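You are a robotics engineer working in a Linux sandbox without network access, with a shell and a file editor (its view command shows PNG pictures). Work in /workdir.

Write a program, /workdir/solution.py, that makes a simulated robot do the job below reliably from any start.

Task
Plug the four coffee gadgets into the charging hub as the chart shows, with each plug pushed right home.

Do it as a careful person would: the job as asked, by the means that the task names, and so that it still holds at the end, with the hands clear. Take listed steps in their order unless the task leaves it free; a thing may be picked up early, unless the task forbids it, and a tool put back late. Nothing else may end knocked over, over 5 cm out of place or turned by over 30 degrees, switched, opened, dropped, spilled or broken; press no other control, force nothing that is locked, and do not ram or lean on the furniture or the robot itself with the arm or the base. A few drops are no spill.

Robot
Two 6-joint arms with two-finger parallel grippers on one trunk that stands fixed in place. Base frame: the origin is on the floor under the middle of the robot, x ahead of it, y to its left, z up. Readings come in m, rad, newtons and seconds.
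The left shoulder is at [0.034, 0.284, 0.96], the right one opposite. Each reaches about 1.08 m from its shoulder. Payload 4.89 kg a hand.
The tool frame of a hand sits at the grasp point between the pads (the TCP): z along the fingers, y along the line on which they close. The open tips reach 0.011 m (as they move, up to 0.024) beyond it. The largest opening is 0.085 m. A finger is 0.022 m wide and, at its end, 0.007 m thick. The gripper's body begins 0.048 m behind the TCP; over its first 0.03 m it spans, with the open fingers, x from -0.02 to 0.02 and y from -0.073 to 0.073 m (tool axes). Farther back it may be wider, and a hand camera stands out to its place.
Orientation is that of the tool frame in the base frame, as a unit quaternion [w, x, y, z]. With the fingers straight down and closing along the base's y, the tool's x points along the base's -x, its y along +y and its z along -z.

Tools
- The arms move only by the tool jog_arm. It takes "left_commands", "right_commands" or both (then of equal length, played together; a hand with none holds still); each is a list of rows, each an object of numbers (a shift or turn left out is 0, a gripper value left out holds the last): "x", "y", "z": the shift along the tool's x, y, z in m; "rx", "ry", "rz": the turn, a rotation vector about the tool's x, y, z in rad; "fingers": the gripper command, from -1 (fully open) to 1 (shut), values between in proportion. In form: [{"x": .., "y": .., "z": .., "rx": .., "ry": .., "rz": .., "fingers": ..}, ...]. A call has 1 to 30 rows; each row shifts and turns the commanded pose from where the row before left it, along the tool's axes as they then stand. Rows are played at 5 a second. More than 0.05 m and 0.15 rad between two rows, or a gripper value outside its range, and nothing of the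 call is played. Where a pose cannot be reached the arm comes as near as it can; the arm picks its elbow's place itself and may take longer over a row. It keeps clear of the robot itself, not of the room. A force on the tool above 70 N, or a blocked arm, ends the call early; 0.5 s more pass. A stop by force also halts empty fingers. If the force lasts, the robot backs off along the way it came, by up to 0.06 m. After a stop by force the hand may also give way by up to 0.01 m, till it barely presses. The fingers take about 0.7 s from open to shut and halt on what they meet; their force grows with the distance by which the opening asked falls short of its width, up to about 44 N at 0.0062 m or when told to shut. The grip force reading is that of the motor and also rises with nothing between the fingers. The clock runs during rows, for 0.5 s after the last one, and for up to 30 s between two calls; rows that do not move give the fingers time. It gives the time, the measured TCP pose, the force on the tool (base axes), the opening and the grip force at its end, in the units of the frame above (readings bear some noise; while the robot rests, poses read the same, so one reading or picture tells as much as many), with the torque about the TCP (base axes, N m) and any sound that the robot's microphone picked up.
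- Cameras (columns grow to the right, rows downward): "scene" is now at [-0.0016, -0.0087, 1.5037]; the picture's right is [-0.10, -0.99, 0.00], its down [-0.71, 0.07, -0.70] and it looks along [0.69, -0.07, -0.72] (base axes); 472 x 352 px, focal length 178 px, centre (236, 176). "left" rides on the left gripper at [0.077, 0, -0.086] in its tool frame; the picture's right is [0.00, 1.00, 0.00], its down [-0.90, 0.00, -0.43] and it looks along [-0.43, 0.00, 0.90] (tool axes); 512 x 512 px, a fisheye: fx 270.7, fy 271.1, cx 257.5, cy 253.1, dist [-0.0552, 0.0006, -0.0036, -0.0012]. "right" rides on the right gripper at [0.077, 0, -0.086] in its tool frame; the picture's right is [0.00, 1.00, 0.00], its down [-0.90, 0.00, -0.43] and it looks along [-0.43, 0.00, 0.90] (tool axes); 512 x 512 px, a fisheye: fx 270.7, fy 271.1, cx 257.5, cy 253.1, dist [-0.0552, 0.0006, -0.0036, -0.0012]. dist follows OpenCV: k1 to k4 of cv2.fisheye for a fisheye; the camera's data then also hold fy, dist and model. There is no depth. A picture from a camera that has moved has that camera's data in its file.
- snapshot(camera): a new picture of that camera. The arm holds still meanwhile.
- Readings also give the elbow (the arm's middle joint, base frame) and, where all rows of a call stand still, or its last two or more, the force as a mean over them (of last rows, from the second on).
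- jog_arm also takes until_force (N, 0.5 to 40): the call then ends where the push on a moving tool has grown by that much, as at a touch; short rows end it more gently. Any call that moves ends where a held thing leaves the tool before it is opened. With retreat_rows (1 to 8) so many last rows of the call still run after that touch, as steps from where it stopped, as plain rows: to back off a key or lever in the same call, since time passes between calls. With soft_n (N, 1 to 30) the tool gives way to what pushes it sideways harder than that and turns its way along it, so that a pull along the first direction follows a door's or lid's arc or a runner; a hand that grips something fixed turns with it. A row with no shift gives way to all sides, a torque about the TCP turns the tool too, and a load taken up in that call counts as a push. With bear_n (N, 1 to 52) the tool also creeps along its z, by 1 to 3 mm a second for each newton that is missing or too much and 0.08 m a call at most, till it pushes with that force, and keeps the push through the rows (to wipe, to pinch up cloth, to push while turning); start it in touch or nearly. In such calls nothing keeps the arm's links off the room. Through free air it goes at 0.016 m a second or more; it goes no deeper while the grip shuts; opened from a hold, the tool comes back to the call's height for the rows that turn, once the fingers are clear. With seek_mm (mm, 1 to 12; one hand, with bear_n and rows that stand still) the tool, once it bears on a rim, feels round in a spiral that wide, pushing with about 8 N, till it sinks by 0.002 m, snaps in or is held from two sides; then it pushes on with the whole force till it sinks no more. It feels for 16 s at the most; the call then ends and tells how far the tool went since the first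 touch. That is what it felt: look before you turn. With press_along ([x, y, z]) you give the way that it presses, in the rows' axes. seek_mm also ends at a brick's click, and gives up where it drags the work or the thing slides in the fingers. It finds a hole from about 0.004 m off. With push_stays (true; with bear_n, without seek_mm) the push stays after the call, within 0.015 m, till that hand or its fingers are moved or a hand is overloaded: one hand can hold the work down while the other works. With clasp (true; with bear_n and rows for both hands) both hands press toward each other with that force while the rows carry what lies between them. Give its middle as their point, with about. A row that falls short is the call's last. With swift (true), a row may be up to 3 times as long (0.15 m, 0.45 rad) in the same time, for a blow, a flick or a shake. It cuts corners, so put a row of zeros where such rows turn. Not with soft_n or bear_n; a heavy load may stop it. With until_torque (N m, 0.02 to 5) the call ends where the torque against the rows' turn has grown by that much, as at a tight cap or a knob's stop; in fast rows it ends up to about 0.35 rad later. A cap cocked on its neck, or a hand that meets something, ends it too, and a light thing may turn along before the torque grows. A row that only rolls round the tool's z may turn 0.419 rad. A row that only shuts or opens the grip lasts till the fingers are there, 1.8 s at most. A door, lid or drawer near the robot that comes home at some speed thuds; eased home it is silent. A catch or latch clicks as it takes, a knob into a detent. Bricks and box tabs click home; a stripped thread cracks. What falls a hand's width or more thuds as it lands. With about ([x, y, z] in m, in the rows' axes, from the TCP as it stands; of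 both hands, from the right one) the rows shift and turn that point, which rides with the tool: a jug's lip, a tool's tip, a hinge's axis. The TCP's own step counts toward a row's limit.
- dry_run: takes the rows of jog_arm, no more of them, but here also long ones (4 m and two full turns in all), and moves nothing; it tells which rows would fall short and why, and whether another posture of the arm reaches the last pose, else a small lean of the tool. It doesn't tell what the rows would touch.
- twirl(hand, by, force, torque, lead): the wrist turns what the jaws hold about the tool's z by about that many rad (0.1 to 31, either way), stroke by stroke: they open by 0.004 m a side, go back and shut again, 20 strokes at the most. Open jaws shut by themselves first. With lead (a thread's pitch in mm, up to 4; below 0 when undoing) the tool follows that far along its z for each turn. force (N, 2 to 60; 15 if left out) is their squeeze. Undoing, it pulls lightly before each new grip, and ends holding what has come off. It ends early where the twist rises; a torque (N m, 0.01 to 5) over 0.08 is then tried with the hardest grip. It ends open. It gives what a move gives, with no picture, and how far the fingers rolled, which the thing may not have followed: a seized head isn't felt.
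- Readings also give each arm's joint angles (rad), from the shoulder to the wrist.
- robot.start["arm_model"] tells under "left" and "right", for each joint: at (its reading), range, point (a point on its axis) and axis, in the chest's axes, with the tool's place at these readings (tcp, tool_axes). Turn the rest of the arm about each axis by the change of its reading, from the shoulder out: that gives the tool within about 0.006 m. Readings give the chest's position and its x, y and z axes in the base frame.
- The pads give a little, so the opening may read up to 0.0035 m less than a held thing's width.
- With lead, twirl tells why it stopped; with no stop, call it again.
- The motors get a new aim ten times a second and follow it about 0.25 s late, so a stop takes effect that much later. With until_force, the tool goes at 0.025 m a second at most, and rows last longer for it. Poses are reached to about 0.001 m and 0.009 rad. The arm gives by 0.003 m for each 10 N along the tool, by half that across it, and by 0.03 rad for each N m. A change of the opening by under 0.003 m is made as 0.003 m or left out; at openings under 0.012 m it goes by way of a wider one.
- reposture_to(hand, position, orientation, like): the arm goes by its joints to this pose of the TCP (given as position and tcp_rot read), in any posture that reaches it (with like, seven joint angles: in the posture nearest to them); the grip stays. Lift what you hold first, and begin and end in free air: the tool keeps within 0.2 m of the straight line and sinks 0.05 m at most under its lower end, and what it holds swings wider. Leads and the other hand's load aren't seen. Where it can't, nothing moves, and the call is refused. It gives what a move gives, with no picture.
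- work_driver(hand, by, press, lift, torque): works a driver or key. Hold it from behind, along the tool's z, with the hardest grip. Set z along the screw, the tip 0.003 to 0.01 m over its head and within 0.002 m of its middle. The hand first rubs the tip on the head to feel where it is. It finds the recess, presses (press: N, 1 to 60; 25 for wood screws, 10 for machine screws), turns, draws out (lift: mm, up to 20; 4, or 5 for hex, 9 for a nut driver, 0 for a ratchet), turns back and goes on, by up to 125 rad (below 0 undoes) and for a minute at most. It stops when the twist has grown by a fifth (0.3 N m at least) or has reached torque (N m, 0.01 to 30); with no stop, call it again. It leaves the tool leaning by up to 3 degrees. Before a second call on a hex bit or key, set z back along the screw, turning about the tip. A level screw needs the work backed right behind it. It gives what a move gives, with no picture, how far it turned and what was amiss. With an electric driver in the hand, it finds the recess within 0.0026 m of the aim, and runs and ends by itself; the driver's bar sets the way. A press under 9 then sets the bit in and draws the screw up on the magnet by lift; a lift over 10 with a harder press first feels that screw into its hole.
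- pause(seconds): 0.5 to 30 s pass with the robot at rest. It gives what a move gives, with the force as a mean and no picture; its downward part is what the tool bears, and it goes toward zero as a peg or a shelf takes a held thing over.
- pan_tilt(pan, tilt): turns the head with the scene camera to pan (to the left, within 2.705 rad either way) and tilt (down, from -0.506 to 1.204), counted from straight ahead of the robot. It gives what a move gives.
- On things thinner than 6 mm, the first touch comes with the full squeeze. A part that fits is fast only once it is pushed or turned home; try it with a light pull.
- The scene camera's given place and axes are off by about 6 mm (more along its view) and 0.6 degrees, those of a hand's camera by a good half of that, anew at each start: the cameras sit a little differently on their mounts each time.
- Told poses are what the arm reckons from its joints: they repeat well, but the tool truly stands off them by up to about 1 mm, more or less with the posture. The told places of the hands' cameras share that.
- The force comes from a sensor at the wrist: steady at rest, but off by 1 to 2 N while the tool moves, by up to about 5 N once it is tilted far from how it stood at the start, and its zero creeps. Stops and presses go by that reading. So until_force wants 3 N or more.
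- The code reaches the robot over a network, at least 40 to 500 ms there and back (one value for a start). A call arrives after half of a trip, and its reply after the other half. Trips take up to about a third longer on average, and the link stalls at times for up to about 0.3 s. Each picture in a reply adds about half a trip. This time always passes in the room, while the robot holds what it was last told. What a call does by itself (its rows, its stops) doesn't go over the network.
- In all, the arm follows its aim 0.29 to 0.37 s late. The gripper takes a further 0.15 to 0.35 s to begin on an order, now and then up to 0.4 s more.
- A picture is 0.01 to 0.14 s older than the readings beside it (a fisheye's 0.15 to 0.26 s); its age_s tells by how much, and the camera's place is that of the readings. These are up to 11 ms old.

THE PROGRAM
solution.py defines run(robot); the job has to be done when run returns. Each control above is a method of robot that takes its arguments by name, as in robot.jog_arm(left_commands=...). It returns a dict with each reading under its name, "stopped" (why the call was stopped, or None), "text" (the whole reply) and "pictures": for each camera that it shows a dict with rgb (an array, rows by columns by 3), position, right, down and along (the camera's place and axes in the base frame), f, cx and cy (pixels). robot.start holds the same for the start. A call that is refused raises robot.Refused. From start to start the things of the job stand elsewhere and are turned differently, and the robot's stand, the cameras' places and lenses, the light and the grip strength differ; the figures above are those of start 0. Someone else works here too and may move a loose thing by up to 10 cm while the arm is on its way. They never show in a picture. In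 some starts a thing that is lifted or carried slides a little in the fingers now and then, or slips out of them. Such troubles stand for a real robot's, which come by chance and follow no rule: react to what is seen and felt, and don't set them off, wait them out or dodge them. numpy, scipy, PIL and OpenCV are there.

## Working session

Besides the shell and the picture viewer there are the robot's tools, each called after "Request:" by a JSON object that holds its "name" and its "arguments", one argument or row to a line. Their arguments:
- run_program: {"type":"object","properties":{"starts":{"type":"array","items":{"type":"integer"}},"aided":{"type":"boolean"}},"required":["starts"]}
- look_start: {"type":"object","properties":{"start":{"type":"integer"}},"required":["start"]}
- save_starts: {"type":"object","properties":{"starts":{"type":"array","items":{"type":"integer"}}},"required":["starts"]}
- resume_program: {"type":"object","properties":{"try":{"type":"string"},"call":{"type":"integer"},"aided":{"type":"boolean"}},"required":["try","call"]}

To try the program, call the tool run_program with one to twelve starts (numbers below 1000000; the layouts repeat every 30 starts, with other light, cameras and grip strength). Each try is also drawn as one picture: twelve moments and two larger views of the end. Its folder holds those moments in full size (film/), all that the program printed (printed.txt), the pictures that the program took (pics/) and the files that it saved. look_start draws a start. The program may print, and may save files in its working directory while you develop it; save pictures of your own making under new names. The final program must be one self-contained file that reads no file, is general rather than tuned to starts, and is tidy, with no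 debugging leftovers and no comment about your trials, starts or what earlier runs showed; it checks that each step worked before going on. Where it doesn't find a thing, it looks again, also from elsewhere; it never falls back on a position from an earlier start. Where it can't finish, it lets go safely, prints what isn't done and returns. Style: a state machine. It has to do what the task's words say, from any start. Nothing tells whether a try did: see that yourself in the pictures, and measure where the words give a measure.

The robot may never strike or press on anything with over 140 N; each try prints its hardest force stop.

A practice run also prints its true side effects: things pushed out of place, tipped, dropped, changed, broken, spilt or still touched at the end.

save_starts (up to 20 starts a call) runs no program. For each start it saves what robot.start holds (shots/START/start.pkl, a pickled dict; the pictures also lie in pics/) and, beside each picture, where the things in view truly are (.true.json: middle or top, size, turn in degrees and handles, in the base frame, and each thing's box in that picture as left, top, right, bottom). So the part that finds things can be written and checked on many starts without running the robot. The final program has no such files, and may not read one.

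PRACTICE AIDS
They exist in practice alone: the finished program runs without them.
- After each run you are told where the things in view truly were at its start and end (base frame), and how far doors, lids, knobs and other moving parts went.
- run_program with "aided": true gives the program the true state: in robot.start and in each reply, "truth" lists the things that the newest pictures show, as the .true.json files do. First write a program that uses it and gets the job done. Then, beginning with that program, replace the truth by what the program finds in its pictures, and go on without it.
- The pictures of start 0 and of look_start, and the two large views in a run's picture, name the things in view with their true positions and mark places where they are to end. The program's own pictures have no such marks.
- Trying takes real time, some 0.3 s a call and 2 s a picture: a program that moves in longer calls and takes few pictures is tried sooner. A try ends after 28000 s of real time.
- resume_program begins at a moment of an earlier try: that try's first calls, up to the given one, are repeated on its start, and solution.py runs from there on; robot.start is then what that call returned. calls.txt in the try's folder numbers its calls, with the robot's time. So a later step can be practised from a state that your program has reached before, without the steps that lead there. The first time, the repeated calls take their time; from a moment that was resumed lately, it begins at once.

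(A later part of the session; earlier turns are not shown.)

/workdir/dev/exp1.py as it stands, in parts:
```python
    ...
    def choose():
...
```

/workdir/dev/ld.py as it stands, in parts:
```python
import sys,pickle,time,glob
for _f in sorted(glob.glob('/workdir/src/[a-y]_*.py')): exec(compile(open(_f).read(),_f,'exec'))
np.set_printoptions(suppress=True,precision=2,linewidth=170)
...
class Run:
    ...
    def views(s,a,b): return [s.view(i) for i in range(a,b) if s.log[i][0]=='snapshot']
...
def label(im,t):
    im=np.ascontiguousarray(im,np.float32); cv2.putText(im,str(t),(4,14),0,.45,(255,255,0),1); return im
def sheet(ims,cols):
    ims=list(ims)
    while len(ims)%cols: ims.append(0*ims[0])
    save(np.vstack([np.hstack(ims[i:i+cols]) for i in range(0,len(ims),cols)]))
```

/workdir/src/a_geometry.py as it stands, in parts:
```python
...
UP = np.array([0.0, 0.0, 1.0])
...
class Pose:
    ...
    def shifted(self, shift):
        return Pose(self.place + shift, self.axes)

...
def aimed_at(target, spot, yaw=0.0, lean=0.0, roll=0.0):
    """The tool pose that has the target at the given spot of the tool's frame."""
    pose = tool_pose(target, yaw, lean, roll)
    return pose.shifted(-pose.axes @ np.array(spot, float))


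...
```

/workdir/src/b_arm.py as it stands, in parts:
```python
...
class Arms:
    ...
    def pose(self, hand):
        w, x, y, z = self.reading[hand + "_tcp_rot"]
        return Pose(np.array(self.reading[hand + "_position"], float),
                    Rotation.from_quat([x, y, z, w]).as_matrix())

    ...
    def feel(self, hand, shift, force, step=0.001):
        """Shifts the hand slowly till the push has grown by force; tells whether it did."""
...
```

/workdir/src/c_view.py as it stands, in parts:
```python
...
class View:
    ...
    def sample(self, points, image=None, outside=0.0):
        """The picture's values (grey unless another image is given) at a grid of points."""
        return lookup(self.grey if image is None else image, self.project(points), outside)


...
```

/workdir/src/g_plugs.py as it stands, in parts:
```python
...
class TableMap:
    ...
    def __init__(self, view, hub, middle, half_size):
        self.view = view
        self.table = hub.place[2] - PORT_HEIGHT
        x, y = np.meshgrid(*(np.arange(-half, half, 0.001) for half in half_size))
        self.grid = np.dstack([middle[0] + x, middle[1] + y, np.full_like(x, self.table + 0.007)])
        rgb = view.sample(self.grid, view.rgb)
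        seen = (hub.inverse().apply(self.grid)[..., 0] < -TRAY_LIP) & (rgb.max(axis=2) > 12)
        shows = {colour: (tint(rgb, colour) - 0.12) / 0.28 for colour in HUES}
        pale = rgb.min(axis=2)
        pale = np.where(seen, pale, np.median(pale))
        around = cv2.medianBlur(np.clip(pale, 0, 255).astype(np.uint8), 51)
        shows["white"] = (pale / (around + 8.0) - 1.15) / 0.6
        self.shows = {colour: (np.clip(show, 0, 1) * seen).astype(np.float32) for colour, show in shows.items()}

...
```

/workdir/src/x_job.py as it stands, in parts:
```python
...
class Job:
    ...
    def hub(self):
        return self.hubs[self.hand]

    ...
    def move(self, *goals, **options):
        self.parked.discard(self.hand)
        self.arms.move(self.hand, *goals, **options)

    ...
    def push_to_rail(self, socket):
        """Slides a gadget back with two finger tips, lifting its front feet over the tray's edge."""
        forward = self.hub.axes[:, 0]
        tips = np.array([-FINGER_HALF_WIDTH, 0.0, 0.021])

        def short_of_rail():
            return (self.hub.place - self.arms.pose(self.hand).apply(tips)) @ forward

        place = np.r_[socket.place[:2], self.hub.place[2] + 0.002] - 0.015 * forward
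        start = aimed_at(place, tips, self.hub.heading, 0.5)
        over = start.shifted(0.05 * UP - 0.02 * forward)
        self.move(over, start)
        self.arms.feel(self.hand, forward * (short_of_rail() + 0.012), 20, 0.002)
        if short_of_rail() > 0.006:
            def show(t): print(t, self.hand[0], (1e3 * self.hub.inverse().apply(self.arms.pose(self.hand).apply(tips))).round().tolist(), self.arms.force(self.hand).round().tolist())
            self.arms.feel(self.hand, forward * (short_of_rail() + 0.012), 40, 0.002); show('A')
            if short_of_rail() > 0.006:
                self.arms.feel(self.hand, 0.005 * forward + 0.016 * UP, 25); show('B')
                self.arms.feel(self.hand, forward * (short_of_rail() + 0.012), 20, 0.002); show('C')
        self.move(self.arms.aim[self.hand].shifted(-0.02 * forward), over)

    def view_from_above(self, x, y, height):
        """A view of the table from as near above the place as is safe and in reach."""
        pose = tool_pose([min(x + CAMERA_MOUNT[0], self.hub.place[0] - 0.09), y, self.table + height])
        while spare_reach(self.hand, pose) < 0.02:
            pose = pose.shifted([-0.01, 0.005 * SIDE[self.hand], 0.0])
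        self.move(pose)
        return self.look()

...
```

Request:
{"name": "run_program", "arguments": {
  "starts": [35,47,48,50,51,52,54,55,56,57,58,59]
}}

```text
start 35: the program ran to its end; ended at 148 s after 91 calls; force stops 0; side effects: none; picture: runs/015_start35/film.png
truly, at the start (base frame, m): white lead middle [0.643, -0.012, 0.742]; flat white plug middle [0.726, 0.077, 0.745], turned -62.0 degrees; round white plug middle [0.763, 0.007, 0.746], turned -62.0 degrees; blue lead middle [0.59, 0.424, 0.737]; flat blue plug middle [0.704, 0.466, 0.745], turned -89.0 degrees; round blue plug middle [0.706, 0.387, 0.746], turned -89.0 degrees; red lead middle [0.673, -0.293, 0.742]; flat red plug middle [0.766, -0.213, 0.745], turned -68.0 degrees; round red plug middle [0.796, -0.287, 0.746], turned -68.0 degrees; green lead middle [0.692, 0.261, 0.742]; flat green plug middle [0.807, 0.303, 0.745], turned -89.0 degrees; round green plug middle [0.809, 0.223, 0.746], turned -89.0 degrees; bean grinder middle [0.89, -0.227, 0.86], turned -90.0 degrees; mug warmer middle [0.911, -0.091, 0.787], turned -94.0 degrees
truly, at the end (base frame, m): white lead middle [0.643, -0.012, 0.742]; flat white plug middle [0.726, 0.077, 0.745], turned -62.0 degrees; round white plug middle [0.763, 0.007, 0.746], turned -62.0 degrees; blue lead middle [0.59, 0.424, 0.737]; flat blue plug middle [0.704, 0.466, 0.745], turned -89.0 degrees; round blue plug middle [0.706, 0.387, 0.746], turned -89.0 degrees; red lead middle [0.673, -0.293, 0.742]; flat red plug middle [0.766, -0.213, 0.745], turned -68.0 degrees; round red plug middle [0.796, -0.287, 0.746], turned -68.0 degrees; green lead middle [0.692, 0.261, 0.742]; flat green plug middle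 [0.807, 0.303, 0.745], turned -89.0 degrees; round green plug middle [0.809, 0.223, 0.746], turned -89.0 degrees; milk frother middle [0.923, 0.447, 0.885], turned -90.0 degrees; coffee scale middle [0.923, 0.299, 0.788], turned -90.0 degrees
A r [-20.0, -325.0, 3.0] [-6.0, -0.0, 3.0]
B r [-13.0, -326.0, 18.0] [-0.0, 1.0, 1.0]
C r [8.0, -326.0, 21.0] [-10.0, 1.0, 7.0]
[('w', 1), ('b', 0), ('r', 1), ('g', 0)]
real 276 91 36

start 47: the program ran to its end; ended at 151 s after 88 calls; force stops 0; side effects: none; picture: runs/015_start47/film.png
truly, at the start (base frame, m): white lead middle [0.652, -0.024, 0.744]; flat white plug middle [0.776, -0.029, 0.746], turned -108.0 degrees; round white plug middle [0.746, -0.102, 0.746], turned -112.0 degrees; blue lead middle [0.602, 0.355, 0.74]; flat blue plug middle [0.723, 0.368, 0.745], turned -103.0 degrees; round blue plug middle [0.705, 0.29, 0.746], turned -103.0 degrees; red lead middle [0.635, -0.254, 0.742]; flat red plug middle [0.741, -0.195, 0.745], turned -80.0 degrees; round red plug middle [0.755, -0.273, 0.746], turned -80.0 degrees; green lead middle [0.691, 0.095, 0.742]; flat green plug middle [0.783, 0.175, 0.745], turned -68.0 degrees; round green plug middle [0.813, 0.101, 0.746], turned -68.0 degrees
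truly, at the end (base frame, m): white lead middle [0.652, -0.024, 0.744]; flat white plug middle [0.776, -0.029, 0.746], turned -108.0 degrees; round white plug middle [0.746, -0.102, 0.746], turned -112.0 degrees; blue lead middle [0.602, 0.355, 0.74]; flat blue plug middle [0.723, 0.368, 0.745], turned -103.0 degrees; round blue plug middle [0.705, 0.29, 0.746], turned -103.0 degrees; red lead middle [0.635, -0.254, 0.742]; flat red plug middle [0.741, -0.195, 0.745], turned -80.0 degrees; round red plug middle [0.755, -0.273, 0.746], turned -80.0 degrees; green lead middle [0.691, 0.095, 0.742]; flat green plug middle [0.783, 0.175, 0.745], turned -68.0 degrees; round green plug middle [0.813, 0.101, 0.746], turned -68.0 degrees; milk frother middle [0.923, 0.395, 0.885], turned -90.0 degrees; coffee scale middle [0.923, 0.262, 0.788], turned -90.0 degrees; bean grinder middle [0.923, -0.281, 0.861], turned -90.0 degrees
[('w', 3), ('b', 2), ('r', 1), ('g', 1)]
real 270 88 36

start 48: the program ran to its end; ended at 141 s after 92 calls; force stops 0; side effects: none; picture: runs/015_start48/film.png
truly, at the start (base frame, m): white lead middle [0.674, -0.097, 0.743]; flat white plug middle [0.774, -0.026, 0.745], turned -73.0 degrees; round white plug middle [0.798, -0.104, 0.746], turned -75.0 degrees; blue lead middle [0.665, 0.272, 0.742]; flat blue plug middle [0.786, 0.288, 0.745], turned -101.0 degrees; round blue plug middle [0.77, 0.21, 0.746], turned -101.0 degrees; red lead middle [0.577, -0.233, 0.736]; flat red plug middle [0.697, -0.254, 0.745], turned -119.0 degrees; round red plug middle [0.659, -0.324, 0.746], turned -118.0 degrees; green lead middle [0.632, 0.078, 0.742]; flat green plug middle [0.741, 0.13, 0.745], turned -82.0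 degrees; round green plug middle [0.749, 0.049, 0.746], turned -81.0 degrees; bean grinder middle [0.9, -0.344, 0.861], turned -79.0 degrees; mug warmer middle [0.907, -0.203, 0.787], turned -84.0 degrees; milk frother middle [0.911, 0.342, 0.885], turned -88.0 degrees
truly, at the end (base frame, m): white lead middle [0.674, -0.097, 0.743]; flat white plug middle [0.774, -0.026, 0.745], turned -73.0 degrees; round white plug middle [0.798, -0.104, 0.746], turned -75.0 degrees; blue lead middle [0.665, 0.272, 0.742]; flat blue plug middle [0.786, 0.288, 0.745], turned -101.0 degrees; round blue plug middle [0.77, 0.21, 0.746], turned -101.0 degrees; red lead middle [0.577, -0.233, 0.736]; flat red plug middle [0.697, -0.254, 0.745], turned -119.0 degrees; round red plug middle [0.659, -0.324, 0.746], turned -118.0 degrees; green lead middle [0.632, 0.078, 0.742]; flat green plug middle [0.741, 0.13, 0.745], turned -82.0 degrees; round green plug middle [0.749, 0.049, 0.746], turned -81.0 degrees; milk frother middle [0.923, 0.341, 0.885], turned -90.0 degrees; coffee scale middle [0.923, 0.199, 0.788], turned -90.0 degrees; bean grinder middle [0.921, -0.347, 0.861], turned -87.0 degrees
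A r [-13.0, -350.0, 0.0] [-0.0, 1.0, -0.0]
B r [-9.0, -350.0, 17.0] [-0.0, 1.0, -0.0]
C r [7.0, -350.0, 21.0] [-1.0, -0.0, 3.0]
[('w', 0), ('b', 1), ('r', 0), ('g', -2)]
real 254 92 36

start 50: the program ran to its end; ended at 147 s after 88 calls; force stops 0; side effects: none; picture: runs/015_start50/film.png
truly, at the start (base frame, m): white lead middle [0.702, -0.069, 0.743]; flat white plug middle [0.813, -0.02, 0.746], turned -84.0 degrees; round white plug middle [0.823, -0.101, 0.746], turned -87.0 degrees; blue lead middle [0.589, 0.284, 0.737]; flat blue plug middle [0.705, 0.319, 0.745], turned -92.0 degrees; round blue plug middle [0.702, 0.24, 0.746], turned -92.0 degrees; red lead middle [0.706, -0.138, 0.744]; flat red plug middle [0.821, -0.168, 0.746], turned -129.0 degrees; round red plug middle [0.777, -0.241, 0.746], turned -121.0 degrees; green lead middle [0.674, 0.069, 0.743]; flat green plug middle [0.782, 0.126, 0.745], turned -81.0 degrees; round green plug middle [0.795, 0.047, 0.746], turned -81.0 degrees
truly, at the end (base frame, m): white lead middle [0.702, -0.069, 0.743]; flat white plug middle [0.813, -0.02, 0.746], turned -84.0 degrees; round white plug middle [0.823, -0.101, 0.746], turned -87.0 degrees; blue lead middle [0.589, 0.284, 0.737]; flat blue plug middle [0.705, 0.319, 0.745], turned -92.0 degrees; round blue plug middle [0.702, 0.24, 0.746], turned -92.0 degrees; red lead middle [0.706, -0.138, 0.744]; flat red plug middle [0.821, -0.168, 0.746], turned -129.0 degrees; round red plug middle [0.777, -0.241, 0.746], turned -121.0 degrees; green lead middle [0.674, 0.069, 0.743]; flat green plug middle [0.782, 0.126, 0.745], turned -81.0 degrees; round green plug middle [0.795, 0.047, 0.746], turned -81.0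 degrees; milk frother middle [0.923, 0.351, 0.885], turned -90.0 degrees; coffee scale middle [0.923, 0.205, 0.788], turned -90.0 degrees; charging chart middle [1.118, 0.074, 0.873], turned -90.0 degrees; bean grinder middle [0.923, -0.33, 0.861], turned -90.0 degrees
[('w', 0), ('b', 0), ('r', 1), ('g', 1)]
real 255 88 36

start 51: the program ran to its end; ended at 160 s after 92 calls; force stops 0; side effects: none; picture: runs/015_start51/film.png
truly, at the start (base frame, m): white lead middle [0.633, -0.027, 0.744]; flat white plug middle [0.753, -0.01, 0.746], turned -102.0 degrees; round white plug middle [0.738, -0.089, 0.746], turned -100.0 degrees; blue lead middle [0.554, 0.184, 0.728]; flat blue plug middle [0.665, 0.247, 0.746], turned -82.0 degrees; round blue plug middle [0.66, 0.165, 0.747], turned -74.0 degrees; red lead middle [0.58, -0.347, 0.736]; flat red plug middle [0.669, -0.264, 0.746], turned -66.0 degrees; round red plug middle [0.701, -0.337, 0.746], turned -66.0 degrees; green lead middle [0.643, 0.042, 0.743]; flat green plug middle [0.737, 0.119, 0.745], turned -72.0 degrees; round green plug middle [0.765, 0.043, 0.746], turned -69.0 degrees; bean grinder middle [0.922, -0.35, 0.861], turned -90.0 degrees; mug warmer middle [0.901, -0.193, 0.787], turned -99.0 degrees; coffee scale middle [0.908, 0.212, 0.788], turned -86.0 degrees; milk frother middle [0.894, 0.353, 0.884], turned -86.0 degrees
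truly, at the end (base frame, m): white lead middle [0.633, -0.027, 0.744]; flat white plug middle [0.753, -0.01, 0.746], turned -102.0 degrees; round white plug middle [0.738, -0.089, 0.746], turned -100.0 degrees; blue lead middle [0.554, 0.184, 0.728]; flat blue plug middle [0.665, 0.247, 0.746], turned -82.0 degrees; round blue plug middle [0.66, 0.165, 0.747], turned -74.0 degrees; red lead middle [0.58, -0.347, 0.736]; flat red plug middle [0.669, -0.264, 0.746], turned -66.0 degrees; round red plug middle [0.701, -0.337, 0.746], turned -66.0 degrees; green lead middle [0.643, 0.042, 0.743]; flat green plug middle [0.737, 0.119, 0.745], turned -72.0 degrees; round green plug middle [0.765, 0.043, 0.746], turned -69.0 degrees; milk frother middle [0.923, 0.351, 0.885], turned -90.0 degrees; coffee scale middle [0.923, 0.212, 0.788], turned -90.0 degrees; bean grinder middle [0.923, -0.35, 0.861], turned -90.0 degrees
A l [-19.0, 348.0, 3.0] [-11.0, 1.0, -1.0]
B l [-11.0, 349.0, 18.0] [-2.0, 1.0, -2.0]
C l [10.0, 349.0, 21.0] [-7.0, 2.0, 3.0]
A r [1.0, -184.0, 3.0] [-5.0, 2.0, 1.0]
[('w', 1), ('b', 1), ('r', 1), ('g', 1)]
real 289 92 36

start 52: the program ran to its end; ended at 132 s after 91 calls; force stops 0; side effects: none; picture: runs/015_start52/film.png
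truly, at the start (base frame, m): white lead middle [0.624, -0.082, 0.742]; flat white plug middle [0.743, -0.06, 0.745], turned -99.0 degrees; round white plug middle [0.732, -0.139, 0.746], turned -99.0 degrees; blue lead middle [0.607, 0.352, 0.741]; flat blue plug middle [0.727, 0.372, 0.745], turned -99.0 degrees; round blue plug middle [0.715, 0.294, 0.746], turned -99.0 degrees; red lead middle [0.558, -0.262, 0.727]; flat red plug middle [0.675, -0.245, 0.746], turned -102.0 degrees; round red plug middle [0.661, -0.322, 0.746], turned -100.0 degrees; green lead middle [0.679, 0.099, 0.742]; flat green plug middle [0.783, 0.161, 0.745], turned -78.0 degrees; round green plug middle [0.8, 0.083, 0.746], turned -78.0 degrees; milk frother middle [0.918, 0.333, 0.885], turned -85.0 degrees; coffee scale middle [0.922, 0.2, 0.788], turned -90.0 degrees
truly, at the end (base frame, m): white lead middle [0.624, -0.082, 0.742]; flat white plug middle [0.743, -0.06, 0.745], turned -99.0 degrees; round white plug middle [0.732, -0.139, 0.746], turned -99.0 degrees; blue lead middle [0.607, 0.352, 0.741]; flat blue plug middle [0.727, 0.372, 0.745], turned -99.0 degrees; round blue plug middle [0.715, 0.294, 0.746], turned -99.0 degrees; red lead middle [0.558, -0.262, 0.727]; flat red plug middle [0.675, -0.245, 0.746], turned -102.0 degrees; round red plug middle [0.661, -0.322, 0.746], turned -100.0 degrees; green lead middle [0.679, 0.099, 0.742]; flat green plug middle [0.783, 0.161, 0.745], turned -78.0 degrees; round green plug middle [0.8, 0.083, 0.746], turned -78.0 degrees; milk frother middle [0.924, 0.333, 0.885], turned -90.0 degrees; coffee scale middle [0.923, 0.2, 0.788], turned -90.0 degrees; bean grinder middle [0.921, -0.337, 0.861], turned -93.0 degrees
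A r [-16.0, -328.0, 1.0] [-8.0, -0.0, 3.0]
B r [-11.0, -328.0, 16.0] [-3.0, 0.0, -2.0]
C r [7.0, -328.0, 21.0] [-1.0, 1.0, 3.0]
[('w', 0), ('b', 0), ('r', 2), ('g', -1)]
real 261 91 36

start 54: the program ran to its end; ended at 148 s after 92 calls; force stops 0; side effects: none; picture: runs/015_start54/film.png
truly, at the start (base frame, m): white lead middle [0.668, -0.155, 0.743]; flat white plug middle [0.796, -0.124, 0.745], turned -92.0 degrees; round white plug middle [0.775, -0.217, 0.746], turned -102.0 degrees; blue lead middle [0.684, 0.214, 0.743]; flat blue plug middle [0.783, 0.277, 0.745], turned -75.0 degrees; round blue plug middle [0.81, 0.209, 0.746], turned -77.0 degrees; red lead middle [0.688, -0.31, 0.742]; flat red plug middle [0.81, -0.303, 0.745], turned -106.0 degrees; round red plug middle [0.788, -0.38, 0.746], turned -106.0 degrees; green lead middle [0.647, 0.062, 0.743]; flat green plug middle [0.766, 0.089, 0.746], turned -102.0 degrees; round green plug middle [0.756, 0.008, 0.746], turned -96.0 degrees; coffee scale middle [0.905, 0.203, 0.788], turned -80.0 degrees; milk frother middle [0.916, 0.358, 0.885], turned -89.0 degrees
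truly, at the end (base frame, m): white lead middle [0.668, -0.155, 0.743]; flat white plug middle [0.796, -0.124, 0.745], turned -92.0 degrees; round white plug middle [0.775, -0.217, 0.746], turned -102.0 degrees; blue lead middle [0.684, 0.214, 0.743]; flat blue plug middle [0.783, 0.277, 0.745], turned -75.0 degrees; round blue plug middle [0.81, 0.209, 0.746], turned -77.0 degrees; red lead middle [0.688, -0.31, 0.742]; flat red plug middle [0.81, -0.303, 0.745], turned -106.0 degrees; round red plug middle [0.788, -0.38, 0.746], turned -106.0 degrees; green lead middle [0.647, 0.062, 0.743]; flat green plug middle [0.766, 0.089, 0.746], turned -102.0 degrees; round green plug middle [0.756, 0.008, 0.746], turned -96.0 degrees; milk frother middle [0.923, 0.358, 0.885], turned -90.0 degrees; coffee scale middle [0.923, 0.209, 0.788], turned -90.0 degrees; bean grinder middle [0.923, -0.361, 0.861], turned -90.0 degrees; charging chart middle [1.125, 0.039, 0.873], turned -93.0 degrees
A l [-12.0, 195.0, 1.0] [-4.0, 0.0, 3.0]
B l [-6.0, 195.0, 15.0] [-2.0, -1.0, -0.0]
C l [1.0, 195.0, 16.0] [-3.0, -1.0, 1.0]
[('w', 1), ('b', 1), ('r', 1), ('g', 1)]
real 255 92 36

start 55: the program ran to its end; ended at 168 s after 93 calls; force stops 0; side effects: none; picture: runs/015_start55/film.png
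truly, at the start (base frame, m): white lead middle [0.665, -0.069, 0.742]; flat white plug middle [0.781, -0.107, 0.745], turned -127.0 degrees; round white plug middle [0.733, -0.171, 0.746], turned -127.0 degrees; blue lead middle [0.646, 0.208, 0.742]; flat blue plug middle [0.752, 0.269, 0.745], turned -79.0 degrees; round blue plug middle [0.767, 0.19, 0.746], turned -79.0 degrees; red lead middle [0.63, -0.357, 0.742]; flat red plug middle [0.75, -0.331, 0.745], turned -97.0 degrees; round red plug middle [0.74, -0.41, 0.746], turned -97.0 degrees; green lead middle [0.676, 0.022, 0.744]; flat green plug middle [0.787, 0.071, 0.745], turned -84.0 degrees; round green plug middle [0.796, -0.007, 0.746], turned -88.0 degrees; bean grinder middle [0.911, -0.431, 0.861], turned -85.0 degrees
truly, at the end (base frame, m): white lead middle [0.665, -0.069, 0.742]; flat white plug middle [0.781, -0.107, 0.745], turned -127.0 degrees; round white plug middle [0.733, -0.171, 0.746], turned -127.0 degrees; blue lead middle [0.646, 0.208, 0.742]; flat blue plug middle [0.752, 0.269, 0.745], turned -79.0 degrees; round blue plug middle [0.767, 0.19, 0.746], turned -79.0 degrees; red lead middle [0.63, -0.357, 0.742]; flat red plug middle [0.75, -0.331, 0.745], turned -97.0 degrees; round red plug middle [0.74, -0.41, 0.746], turned -97.0 degrees; green lead middle [0.676, 0.022, 0.744]; flat green plug middle [0.787, 0.071, 0.745], turned -84.0 degrees; round green plug middle [0.796, -0.007, 0.746], turned -88.0 degrees; milk frother middle [0.922, 0.249, 0.885], turned -91.0 degrees; coffee scale middle [0.923, 0.101, 0.788], turned -90.0 degrees; bean grinder middle [0.923, -0.432, 0.861], turned -90.0 degrees
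A l [-16.0, 353.0, 2.0] [-6.0, -1.0, 4.0]
B l [-11.0, 353.0, 17.0] [-1.0, -1.0, 1.0]
C l [0.0, 352.0, 17.0] [-3.0, -2.0, 2.0]
A r [2.0, -193.0, 2.0] [-32.0, -0.0, 5.0]
[('w', 0), ('b', 0), ('r', 1), ('g', 1)]
real 287 93 36

start 56: the program ran to its end; ended at 187 s after 93 calls; force stops 0; side effects: none; picture: runs/015_start56/film.png
truly, at the start (base frame, m): white lead middle [0.679, 0.071, 0.742]; flat white plug middle [0.801, 0.083, 0.745], turned -104.0 degrees; round white plug middle [0.782, 0.005, 0.746], turned -104.0 degrees; blue lead middle [0.654, 0.477, 0.742]; flat blue plug middle [0.774, 0.458, 0.745], turned -118.0 degrees; round blue plug middle [0.737, 0.387, 0.746], turned -118.0 degrees; red lead middle [0.677, -0.226, 0.742]; flat red plug middle [0.792, -0.183, 0.745], turned -89.0 degrees; round red plug middle [0.793, -0.263, 0.746], turned -89.0 degrees; green lead middle [0.657, 0.122, 0.744]; flat green plug middle [0.73, 0.226, 0.745], turned -56.0 degrees; round green plug middle [0.772, 0.157, 0.747], turned -58.0 degrees; bean grinder middle [0.904, -0.249, 0.861], turned -93.0 degrees
truly, at the end (base frame, m): white lead middle [0.679, 0.071, 0.742]; flat white plug middle [0.801, 0.083, 0.745], turned -104.0 degrees; round white plug middle [0.782, 0.005, 0.746], turned -104.0 degrees; blue lead middle [0.654, 0.477, 0.742]; flat blue plug middle [0.774, 0.458, 0.745], turned -118.0 degrees; round blue plug middle [0.737, 0.387, 0.746], turned -118.0 degrees; red lead middle [0.677, -0.226, 0.742]; flat red plug middle [0.792, -0.183, 0.745], turned -89.0 degrees; round red plug middle [0.793, -0.263, 0.746], turned -89.0 degrees; green lead middle [0.657, 0.122, 0.744]; flat green plug middle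 [0.73, 0.226, 0.745], turned -56.0 degrees; round green plug middle [0.772, 0.157, 0.747], turned -58.0 degrees; milk frother middle [0.923, 0.451, 0.885], turned -90.0 degrees; coffee scale middle [0.923, 0.299, 0.788], turned -90.0 degrees; bean grinder middle [0.923, -0.247, 0.861], turned -90.0 degrees
A l [-19.0, 351.0, 2.0] [-7.0, 1.0, 1.0]
B l [-12.0, 351.0, 18.0] [-0.0, 0.0, -1.0]
C l [9.0, 351.0, 20.0] [-8.0, 1.0, 4.0]
A r [2.0, -345.0, 4.0] [-35.0, -2.0, 7.0]
[('w', 2), ('b', 1), ('r', 1), ('g', 0)]
real 308 93 36

start 57: the program ran to its end; ended at 152 s after 88 calls; force stops 0; side effects: none; picture: runs/015_start57/film.png
truly, at the start (base frame, m): white lead middle [0.677, -0.165, 0.743]; flat white plug middle [0.788, -0.13, 0.746], turned -95.0 degrees; round white plug middle [0.794, -0.212, 0.746], turned -93.0 degrees; blue lead middle [0.606, 0.249, 0.741]; flat blue plug middle [0.727, 0.257, 0.745], turned -106.0 degrees; round blue plug middle [0.706, 0.18, 0.746], turned -106.0 degrees; red lead middle [0.687, -0.417, 0.742]; flat red plug middle [0.798, -0.364, 0.745], turned -84.0 degrees; round red plug middle [0.807, -0.444, 0.746], turned -84.0 degrees; green lead middle [0.704, 0.005, 0.743]; flat green plug middle [0.823, 0.038, 0.745], turned -92.0 degrees; round green plug middle [0.817, -0.044, 0.746], turned -92.0 degrees; milk frother middle [0.911, 0.295, 0.885], turned -92.0 degrees; coffee scale middle [0.922, 0.15, 0.788], turned -90.0 degrees; mug warmer middle [0.907, -0.247, 0.787], turned -94.0 degrees; bean grinder middle [0.921, -0.397, 0.861], turned -87.0 degrees
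truly, at the end (base frame, m): white lead middle [0.677, -0.165, 0.743]; flat white plug middle [0.788, -0.13, 0.746], turned -95.0 degrees; round white plug middle [0.794, -0.212, 0.746], turned -93.0 degrees; blue lead middle [0.606, 0.249, 0.741]; flat blue plug middle [0.727, 0.257, 0.745], turned -106.0 degrees; round blue plug middle [0.706, 0.18, 0.746], turned -106.0 degrees; red lead middle [0.687, -0.417, 0.742]; flat red plug middle [0.798, -0.364, 0.745], turned -84.0 degrees; round red plug middle [0.807, -0.444, 0.746], turned -84.0 degrees; green lead middle [0.704, 0.005, 0.743]; flat green plug middle [0.823, 0.038, 0.745], turned -92.0 degrees; round green plug middle [0.817, -0.044, 0.746], turned -92.0 degrees; milk frother middle [0.923, 0.296, 0.885], turned -90.0 degrees; coffee scale middle [0.923, 0.15, 0.788], turned -90.0 degrees; bean grinder middle [0.923, -0.398, 0.861], turned -90.0 degrees
[('w', 2), ('b', 1), ('r', 1), ('g', 1)]
real 274 88 36

start 58: the program ran to its end; ended at 140 s after 88 calls; force stops 0; side effects: none; picture: runs/015_start58/film.png
truly, at the start (base frame, m): white lead middle [0.637, -0.087, 0.743]; flat white plug middle [0.722, -0.001, 0.746], turned -64.0 degrees; round white plug middle [0.761, -0.076, 0.746], turned -66.0 degrees; blue lead middle [0.635, 0.348, 0.742]; flat blue plug middle [0.755, 0.328, 0.745], turned -118.0 degrees; round blue plug middle [0.717, 0.258, 0.746], turned -118.0 degrees; red lead middle [0.597, -0.325, 0.74]; flat red plug middle [0.701, -0.261, 0.745], turned -78.0 degrees; round red plug middle [0.718, -0.339, 0.746], turned -78.0 degrees; green lead middle [0.704, 0.069, 0.742]; flat green plug middle [0.81, 0.129, 0.745], turned -79.0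 degrees; round green plug middle [0.825, 0.051, 0.746], turned -79.0 degrees; milk frother middle [0.911, 0.353, 0.885], turned -94.0 degrees; coffee scale middle [0.911, 0.197, 0.788], turned -96.0 degrees; bean grinder middle [0.92, -0.343, 0.861], turned -93.0 degrees; mug warmer middle [0.906, -0.202, 0.787], turned -92.0 degrees
truly, at the end (base frame, m): white lead middle [0.637, -0.087, 0.743]; flat white plug middle [0.722, -0.001, 0.746], turned -64.0 degrees; round white plug middle [0.761, -0.076, 0.746], turned -66.0 degrees; blue lead middle [0.635, 0.348, 0.742]; flat blue plug middle [0.755, 0.328, 0.745], turned -118.0 degrees; round blue plug middle [0.717, 0.258, 0.746], turned -118.0 degrees; red lead middle [0.597, -0.325, 0.74]; flat red plug middle [0.701, -0.261, 0.745], turned -78.0 degrees; round red plug middle [0.718, -0.339, 0.746], turned -78.0 degrees; green lead middle [0.704, 0.069, 0.742]; flat green plug middle [0.81, 0.129, 0.745], turned -79.0 degrees; round green plug middle [0.825, 0.051, 0.746], turned -79.0 degrees; milk frother middle [0.923, 0.354, 0.885], turned -90.0 degrees; coffee scale middle [0.923, 0.197, 0.788], turned -90.0 degrees; bean grinder middle [0.923, -0.342, 0.861], turned -90.0 degrees; charging chart middle [1.139, 0.095, 0.873], turned -93.0 degrees
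[('w', 0), ('b', 1), ('r', 1), ('g', 2)]
real 270 88 36

start 59: the program ran to its end; ended at 140 s after 88 calls; force stops 0; side effects: none; picture: runs/015_start59/film.png
truly, at the start (base frame, m): white lead middle [0.682, -0.155, 0.742]; flat white plug middle [0.772, -0.073, 0.745], turned -67.0 degrees; round white plug middle [0.804, -0.146, 0.746], turned -67.0 degrees; blue lead middle [0.6, 0.319, 0.74]; flat blue plug middle [0.707, 0.377, 0.745], turned -81.0 degrees; round blue plug middle [0.72, 0.299, 0.746], turned -81.0 degrees; red lead middle [0.652, -0.202, 0.743]; flat red plug middle [0.772, -0.228, 0.746], turned -122.0 degrees; round red plug middle [0.731, -0.296, 0.746], turned -121.0 degrees; green lead middle [0.674, 0.134, 0.742]; flat green plug middle [0.796, 0.141, 0.745], turned -106.0 degrees; round green plug middle [0.774, 0.064, 0.746], turned -106.0 degrees; bean grinder middle [0.908, -0.348, 0.861], turned -89.0 degrees
truly, at the end (base frame, m): white lead middle [0.682, -0.155, 0.742]; flat white plug middle [0.772, -0.073, 0.745], turned -67.0 degrees; round white plug middle [0.804, -0.146, 0.746], turned -67.0 degrees; blue lead middle [0.6, 0.319, 0.74]; flat blue plug middle [0.707, 0.377, 0.745], turned -81.0 degrees; round blue plug middle [0.72, 0.299, 0.746], turned -81.0 degrees; red lead middle [0.652, -0.202, 0.743]; flat red plug middle [0.772, -0.228, 0.746], turned -122.0 degrees; round red plug middle [0.731, -0.296, 0.746], turned -121.0 degrees; green lead middle [0.674, 0.134, 0.742]; flat green plug middle [0.796, 0.141, 0.745], turned -106.0 degrees; round green plug middle [0.774, 0.064, 0.746], turned -106.0 degrees; milk frother middle [0.923, 0.33, 0.885], turned -90.0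 degrees; coffee scale middle [0.923, 0.2, 0.788], turned -90.0 degrees; charging chart middle [1.137, 0.105, 0.873], turned -85.0 degrees; bean grinder middle [0.923, -0.348, 0.861], turned -90.0 degrees
[('w', 1), ('b', 1), ('r', 0), ('g', -1)]
real 261 88 36
```

```bash
cd /workdir && python - <<'E'
p='src/x_job.py'; s=open(p).read()
a=s.index("        place = np.r_[socket.place[:2], self.hub.place[2] + 0.002]"); b=s.index("    def view_from_above")
s=s[:a]+'''        def is_caught(force):
            self.arms.feel(self.hand, forward * (short_of_rail() + 0.012), force, 0.002)
            return short_of_rail() > 0.006

        place = np.r_[socket.place[:2], self.hub.place[2] + 0.002] - 0.015 * forward
        start = aimed_at(place, tips, self.hub.heading, 0.5)
        over = start.shifted(0.05 * UP - 0.02 * forward)
        self.move(over, start)
        if is_caught(20) and is_caught(40):
            self.arms.feel(self.hand, 0.005 * forward + 0.016 * UP, 25)
            self.move(self.arms.aim[self.hand].shifted(-0.02 * forward), start)
            is_caught(20)
        self.move(self.arms.aim[self.hand].shifted(-0.02 * forward), over)

'''+s[b:]
open(p,'w').write(s)
p='src/g_plugs.py'; s=open(p).read()
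s=s.replace('''        shows["white"] = (pale / (around + 8.0) - 1.15) / 0.6
''','''        contrast = np.maximum(cv2.dilate(pale, np.ones((21, 21), np.uint8)) - around, 0.7 * around + 15.0)
        shows["white"] = ((pale - around) / contrast - 0.2) / 0.6
''')
open(p,'w').write(s)
E
sed -i 's#src/\[a-y\]_#src/[a-w]_#' dev/ld.py
cat > dev/layouts.py <<'E'
exec(open('/workdir/dev/ld.py').read())
import os
runs=[os.path.basename(r) for r in sorted(glob.glob('/workdir/runs/01[45]_*'),key=lambda r:int(r.split('start')[1])) if '014_start35' not in r]
def first_survey(R):
    a,b,name,m,m2=[s for s in R.spans if s[2]=='survey'][0]
    return R.views(a,b)
def mosaic(V,hy,step=0.0016,z=0.744):
    x,y=np.meshgrid(np.arange(0.88,0.53,-step),np.arange(0.5,-0.48,-step),indexing='ij'); g=np.dstack([x,y+hy,0*x+z])
    near=np.argmin([abs(g[...,1]-v.pose.place[1]) for v in V],axis=0)
    im=np.choose(near[...,None],[v.sample(g,v.rgb) for v in V])
    return im*min(2,85/np.median(im)),(lambda p:(int(round((hy+0.5-p[1])/step)),int(round((0.88-p[0])/step))))
if __name__=='__main__' and len(sys.argv)>1:
    ims=[]
    for run in runs[int(sys.argv[1]):int(sys.argv[2])]:
        R=Run(run); im,_=mosaic(first_survey(R),R.hub['left'].place[1],0.0013); ims.append(label(im,run))
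    sheet(ims,2)
E
python dev/layouts.py 0 12
```

```text
(no output)
```

View /workdir/tmp/m.png

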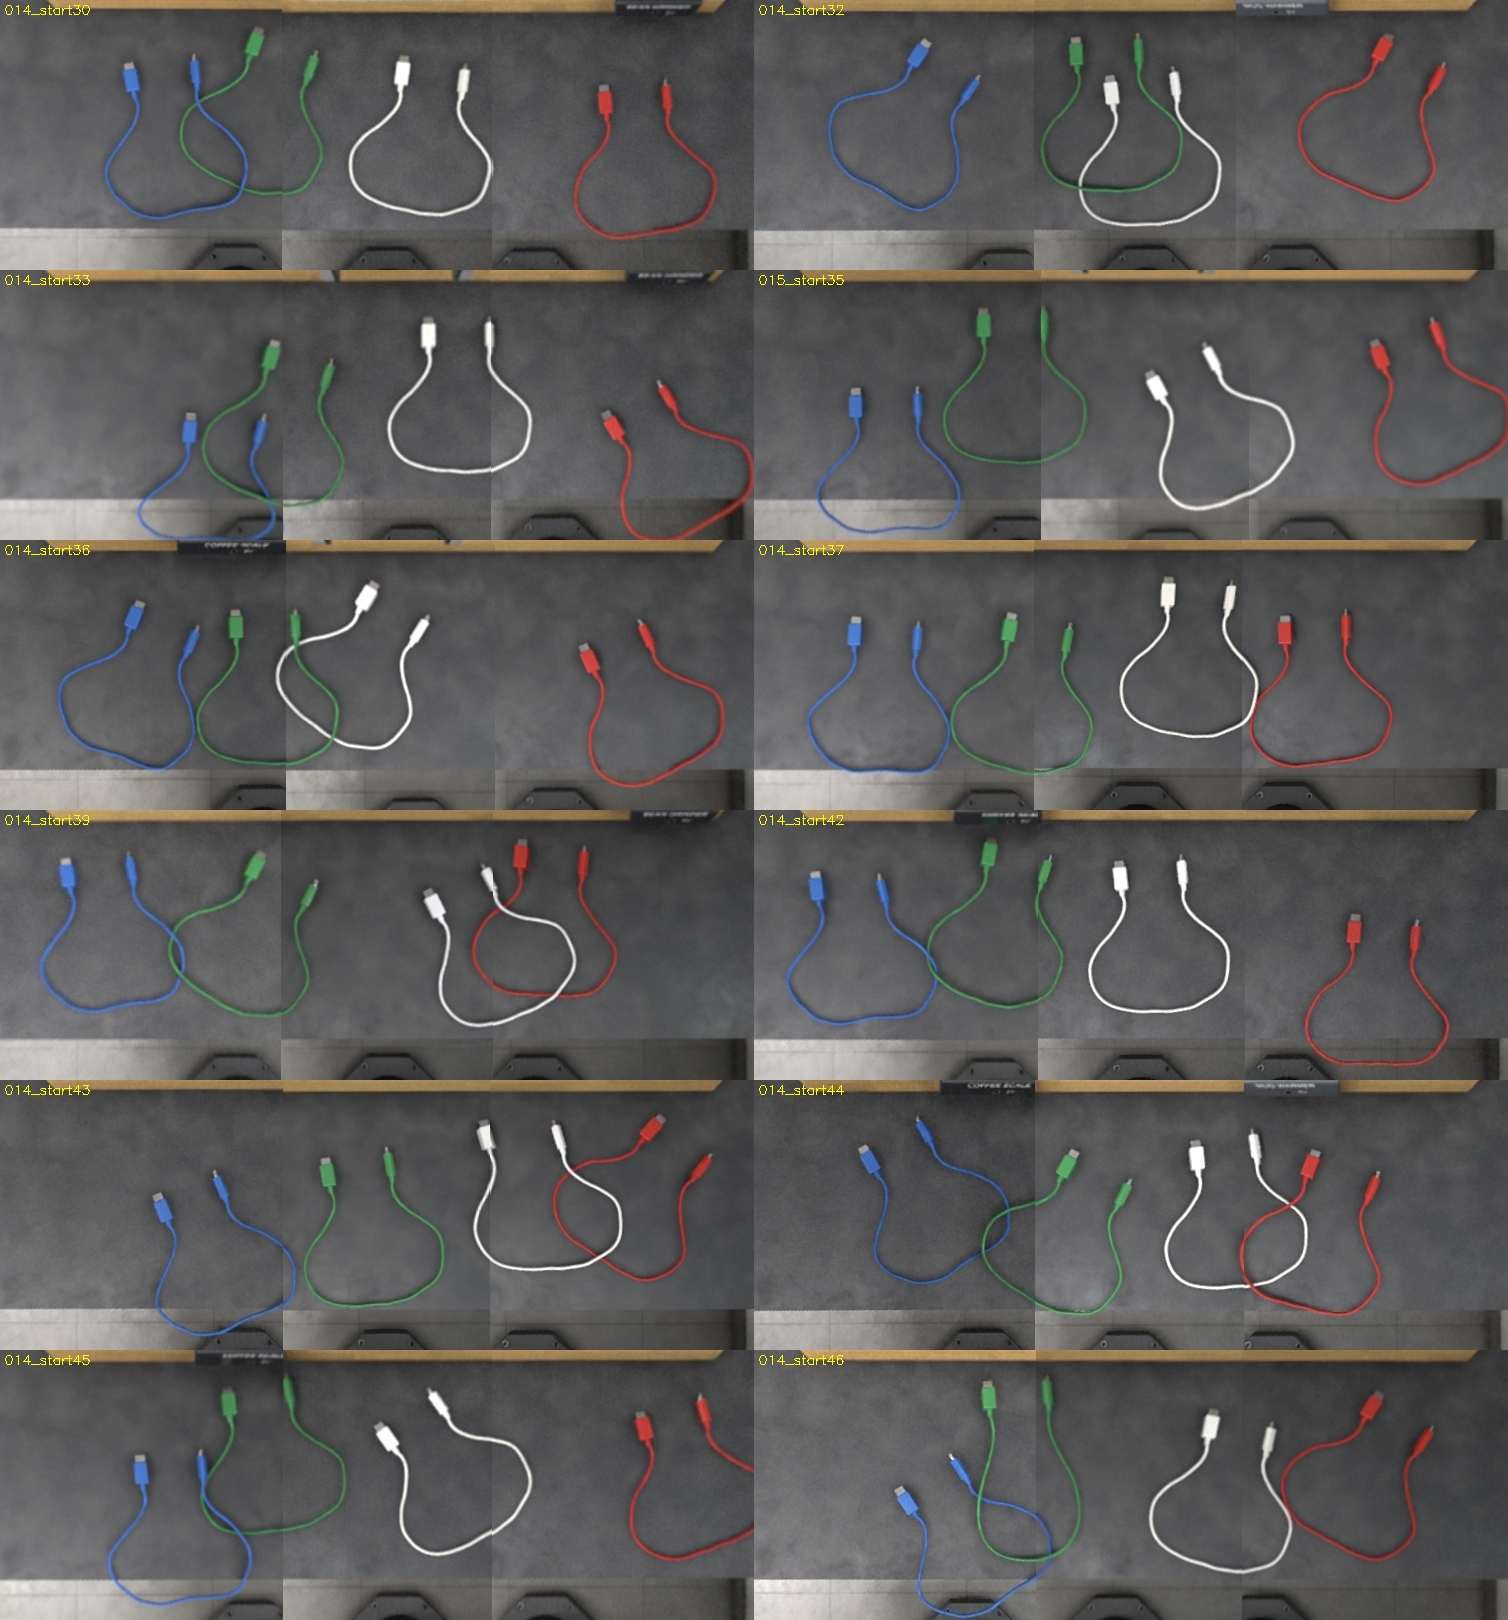

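```bash
cd /workdir && python dev/layouts.py 12 24
```

```text
(no output)
```

View /workdir/tmp/m.png

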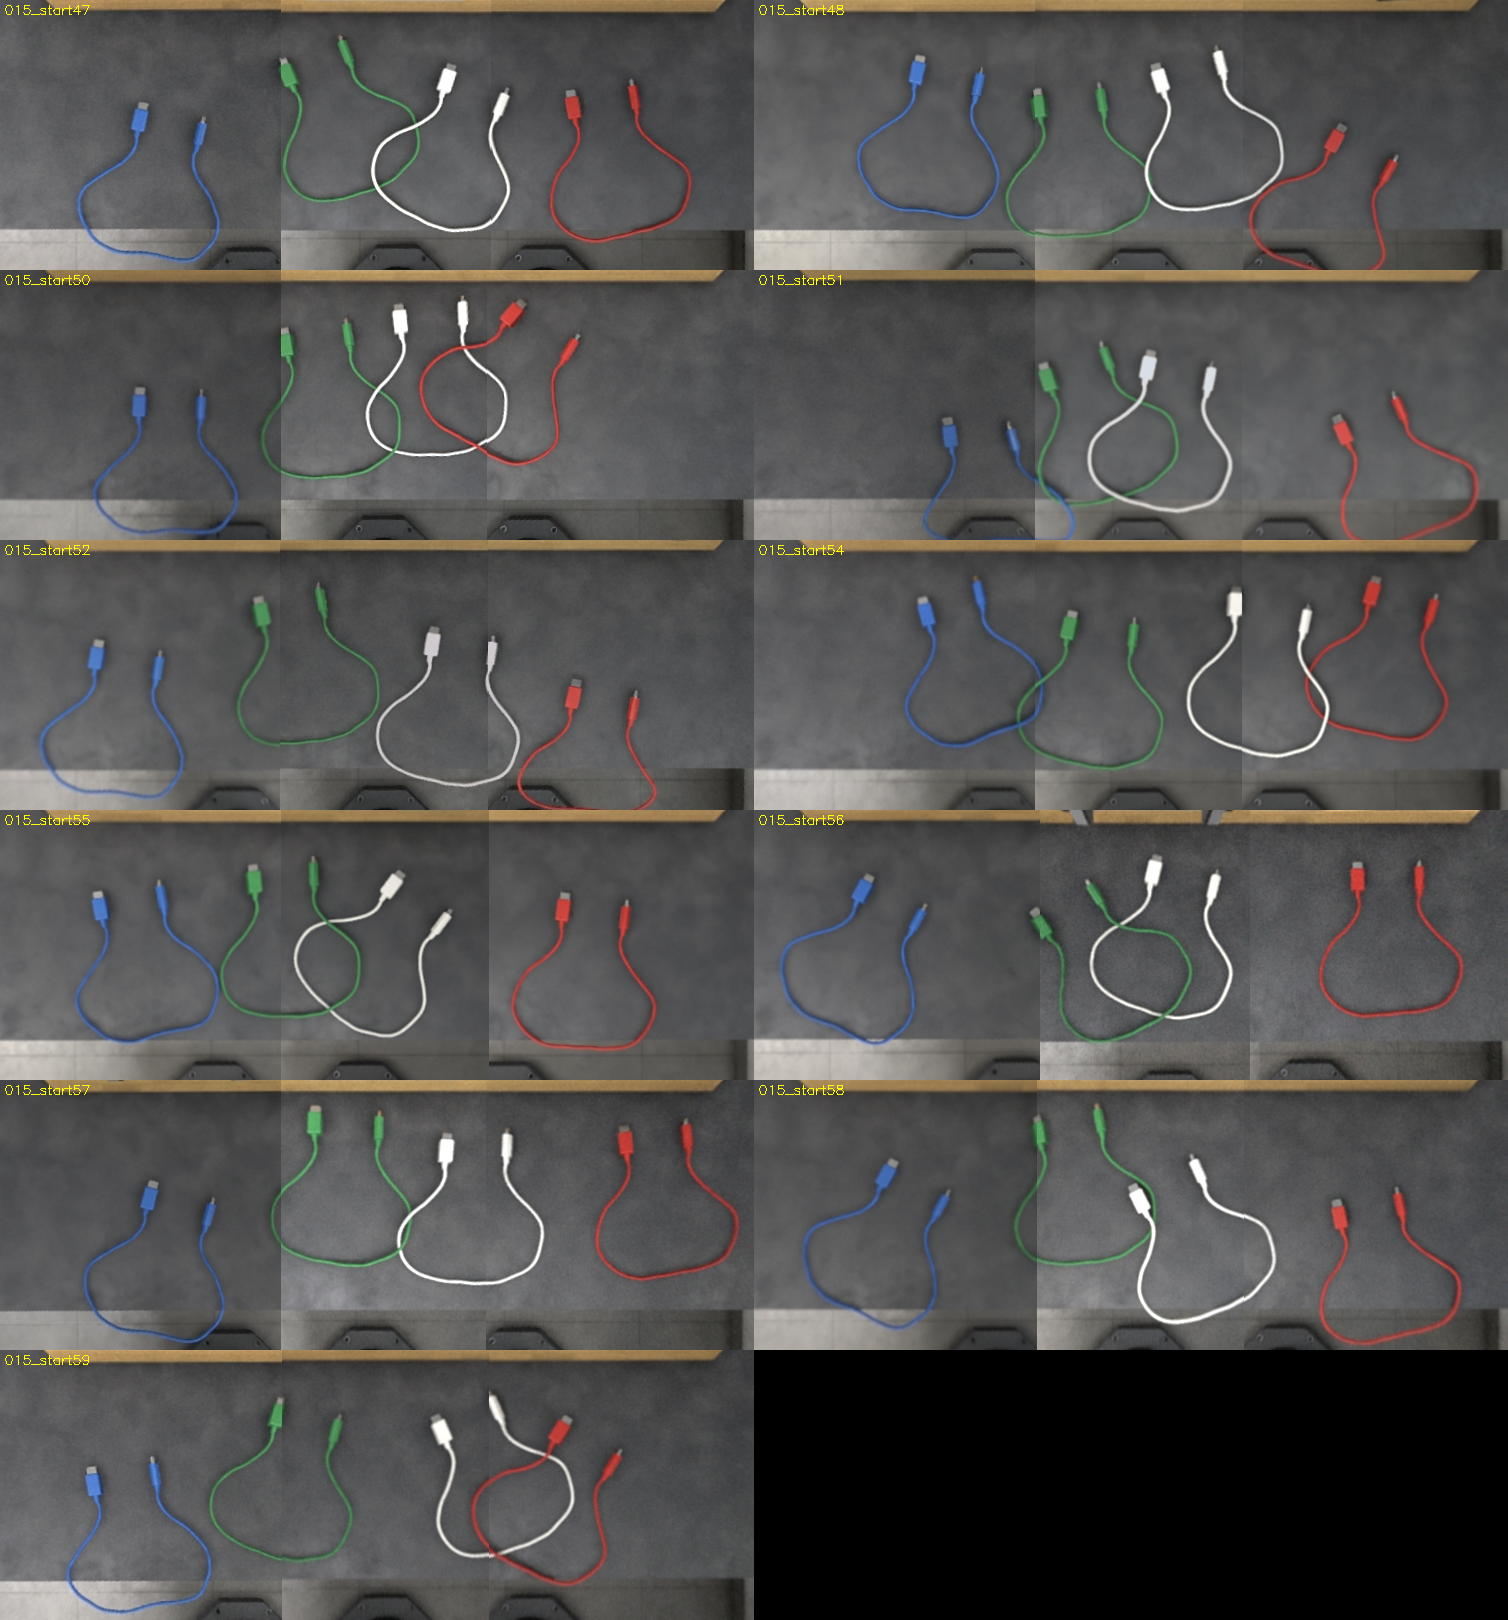

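```bash
cd /workdir && python - <<'E'
exec(open('/workdir/dev/layouts.py').read().replace("__name__=='__main__'","False"))
ims=[]
for run in ['014_start46','015_start56']:
    R=Run(run); V=first_survey(R); hy=R.hub['left'].place[1]
    x,y=np.meshgrid(np.arange(1.1,0.4,-0.002),np.arange(1.0,-1.0,-0.002),indexing='ij'); g=np.dstack([x,y+hy,0*x+0.74])
    near=np.argmin([abs(g[...,1]-v.pose.place[1]) for v in V],axis=0)
    im=np.choose(near[...,None],[v.sample(g,v.rgb) for v in V]); ims.append(label(im,run))
sheet(ims,1)
print([(round(Run(r).hub['left'].place[0],3),round(Run(r).hub['left'].heading,3)) for r in runs[:8]])
E
```

```text
[(np.float64(0.865), -0.005), (np.float64(0.864), -0.0), (np.float64(0.865), 0.002), (np.float64(0.864), -0.0), (np.float64(0.865), 0.002), (np.float64(0.864), -0.0), (np.float64(0.865), 0.005), (np.float64(0.864), -0.002)]
```

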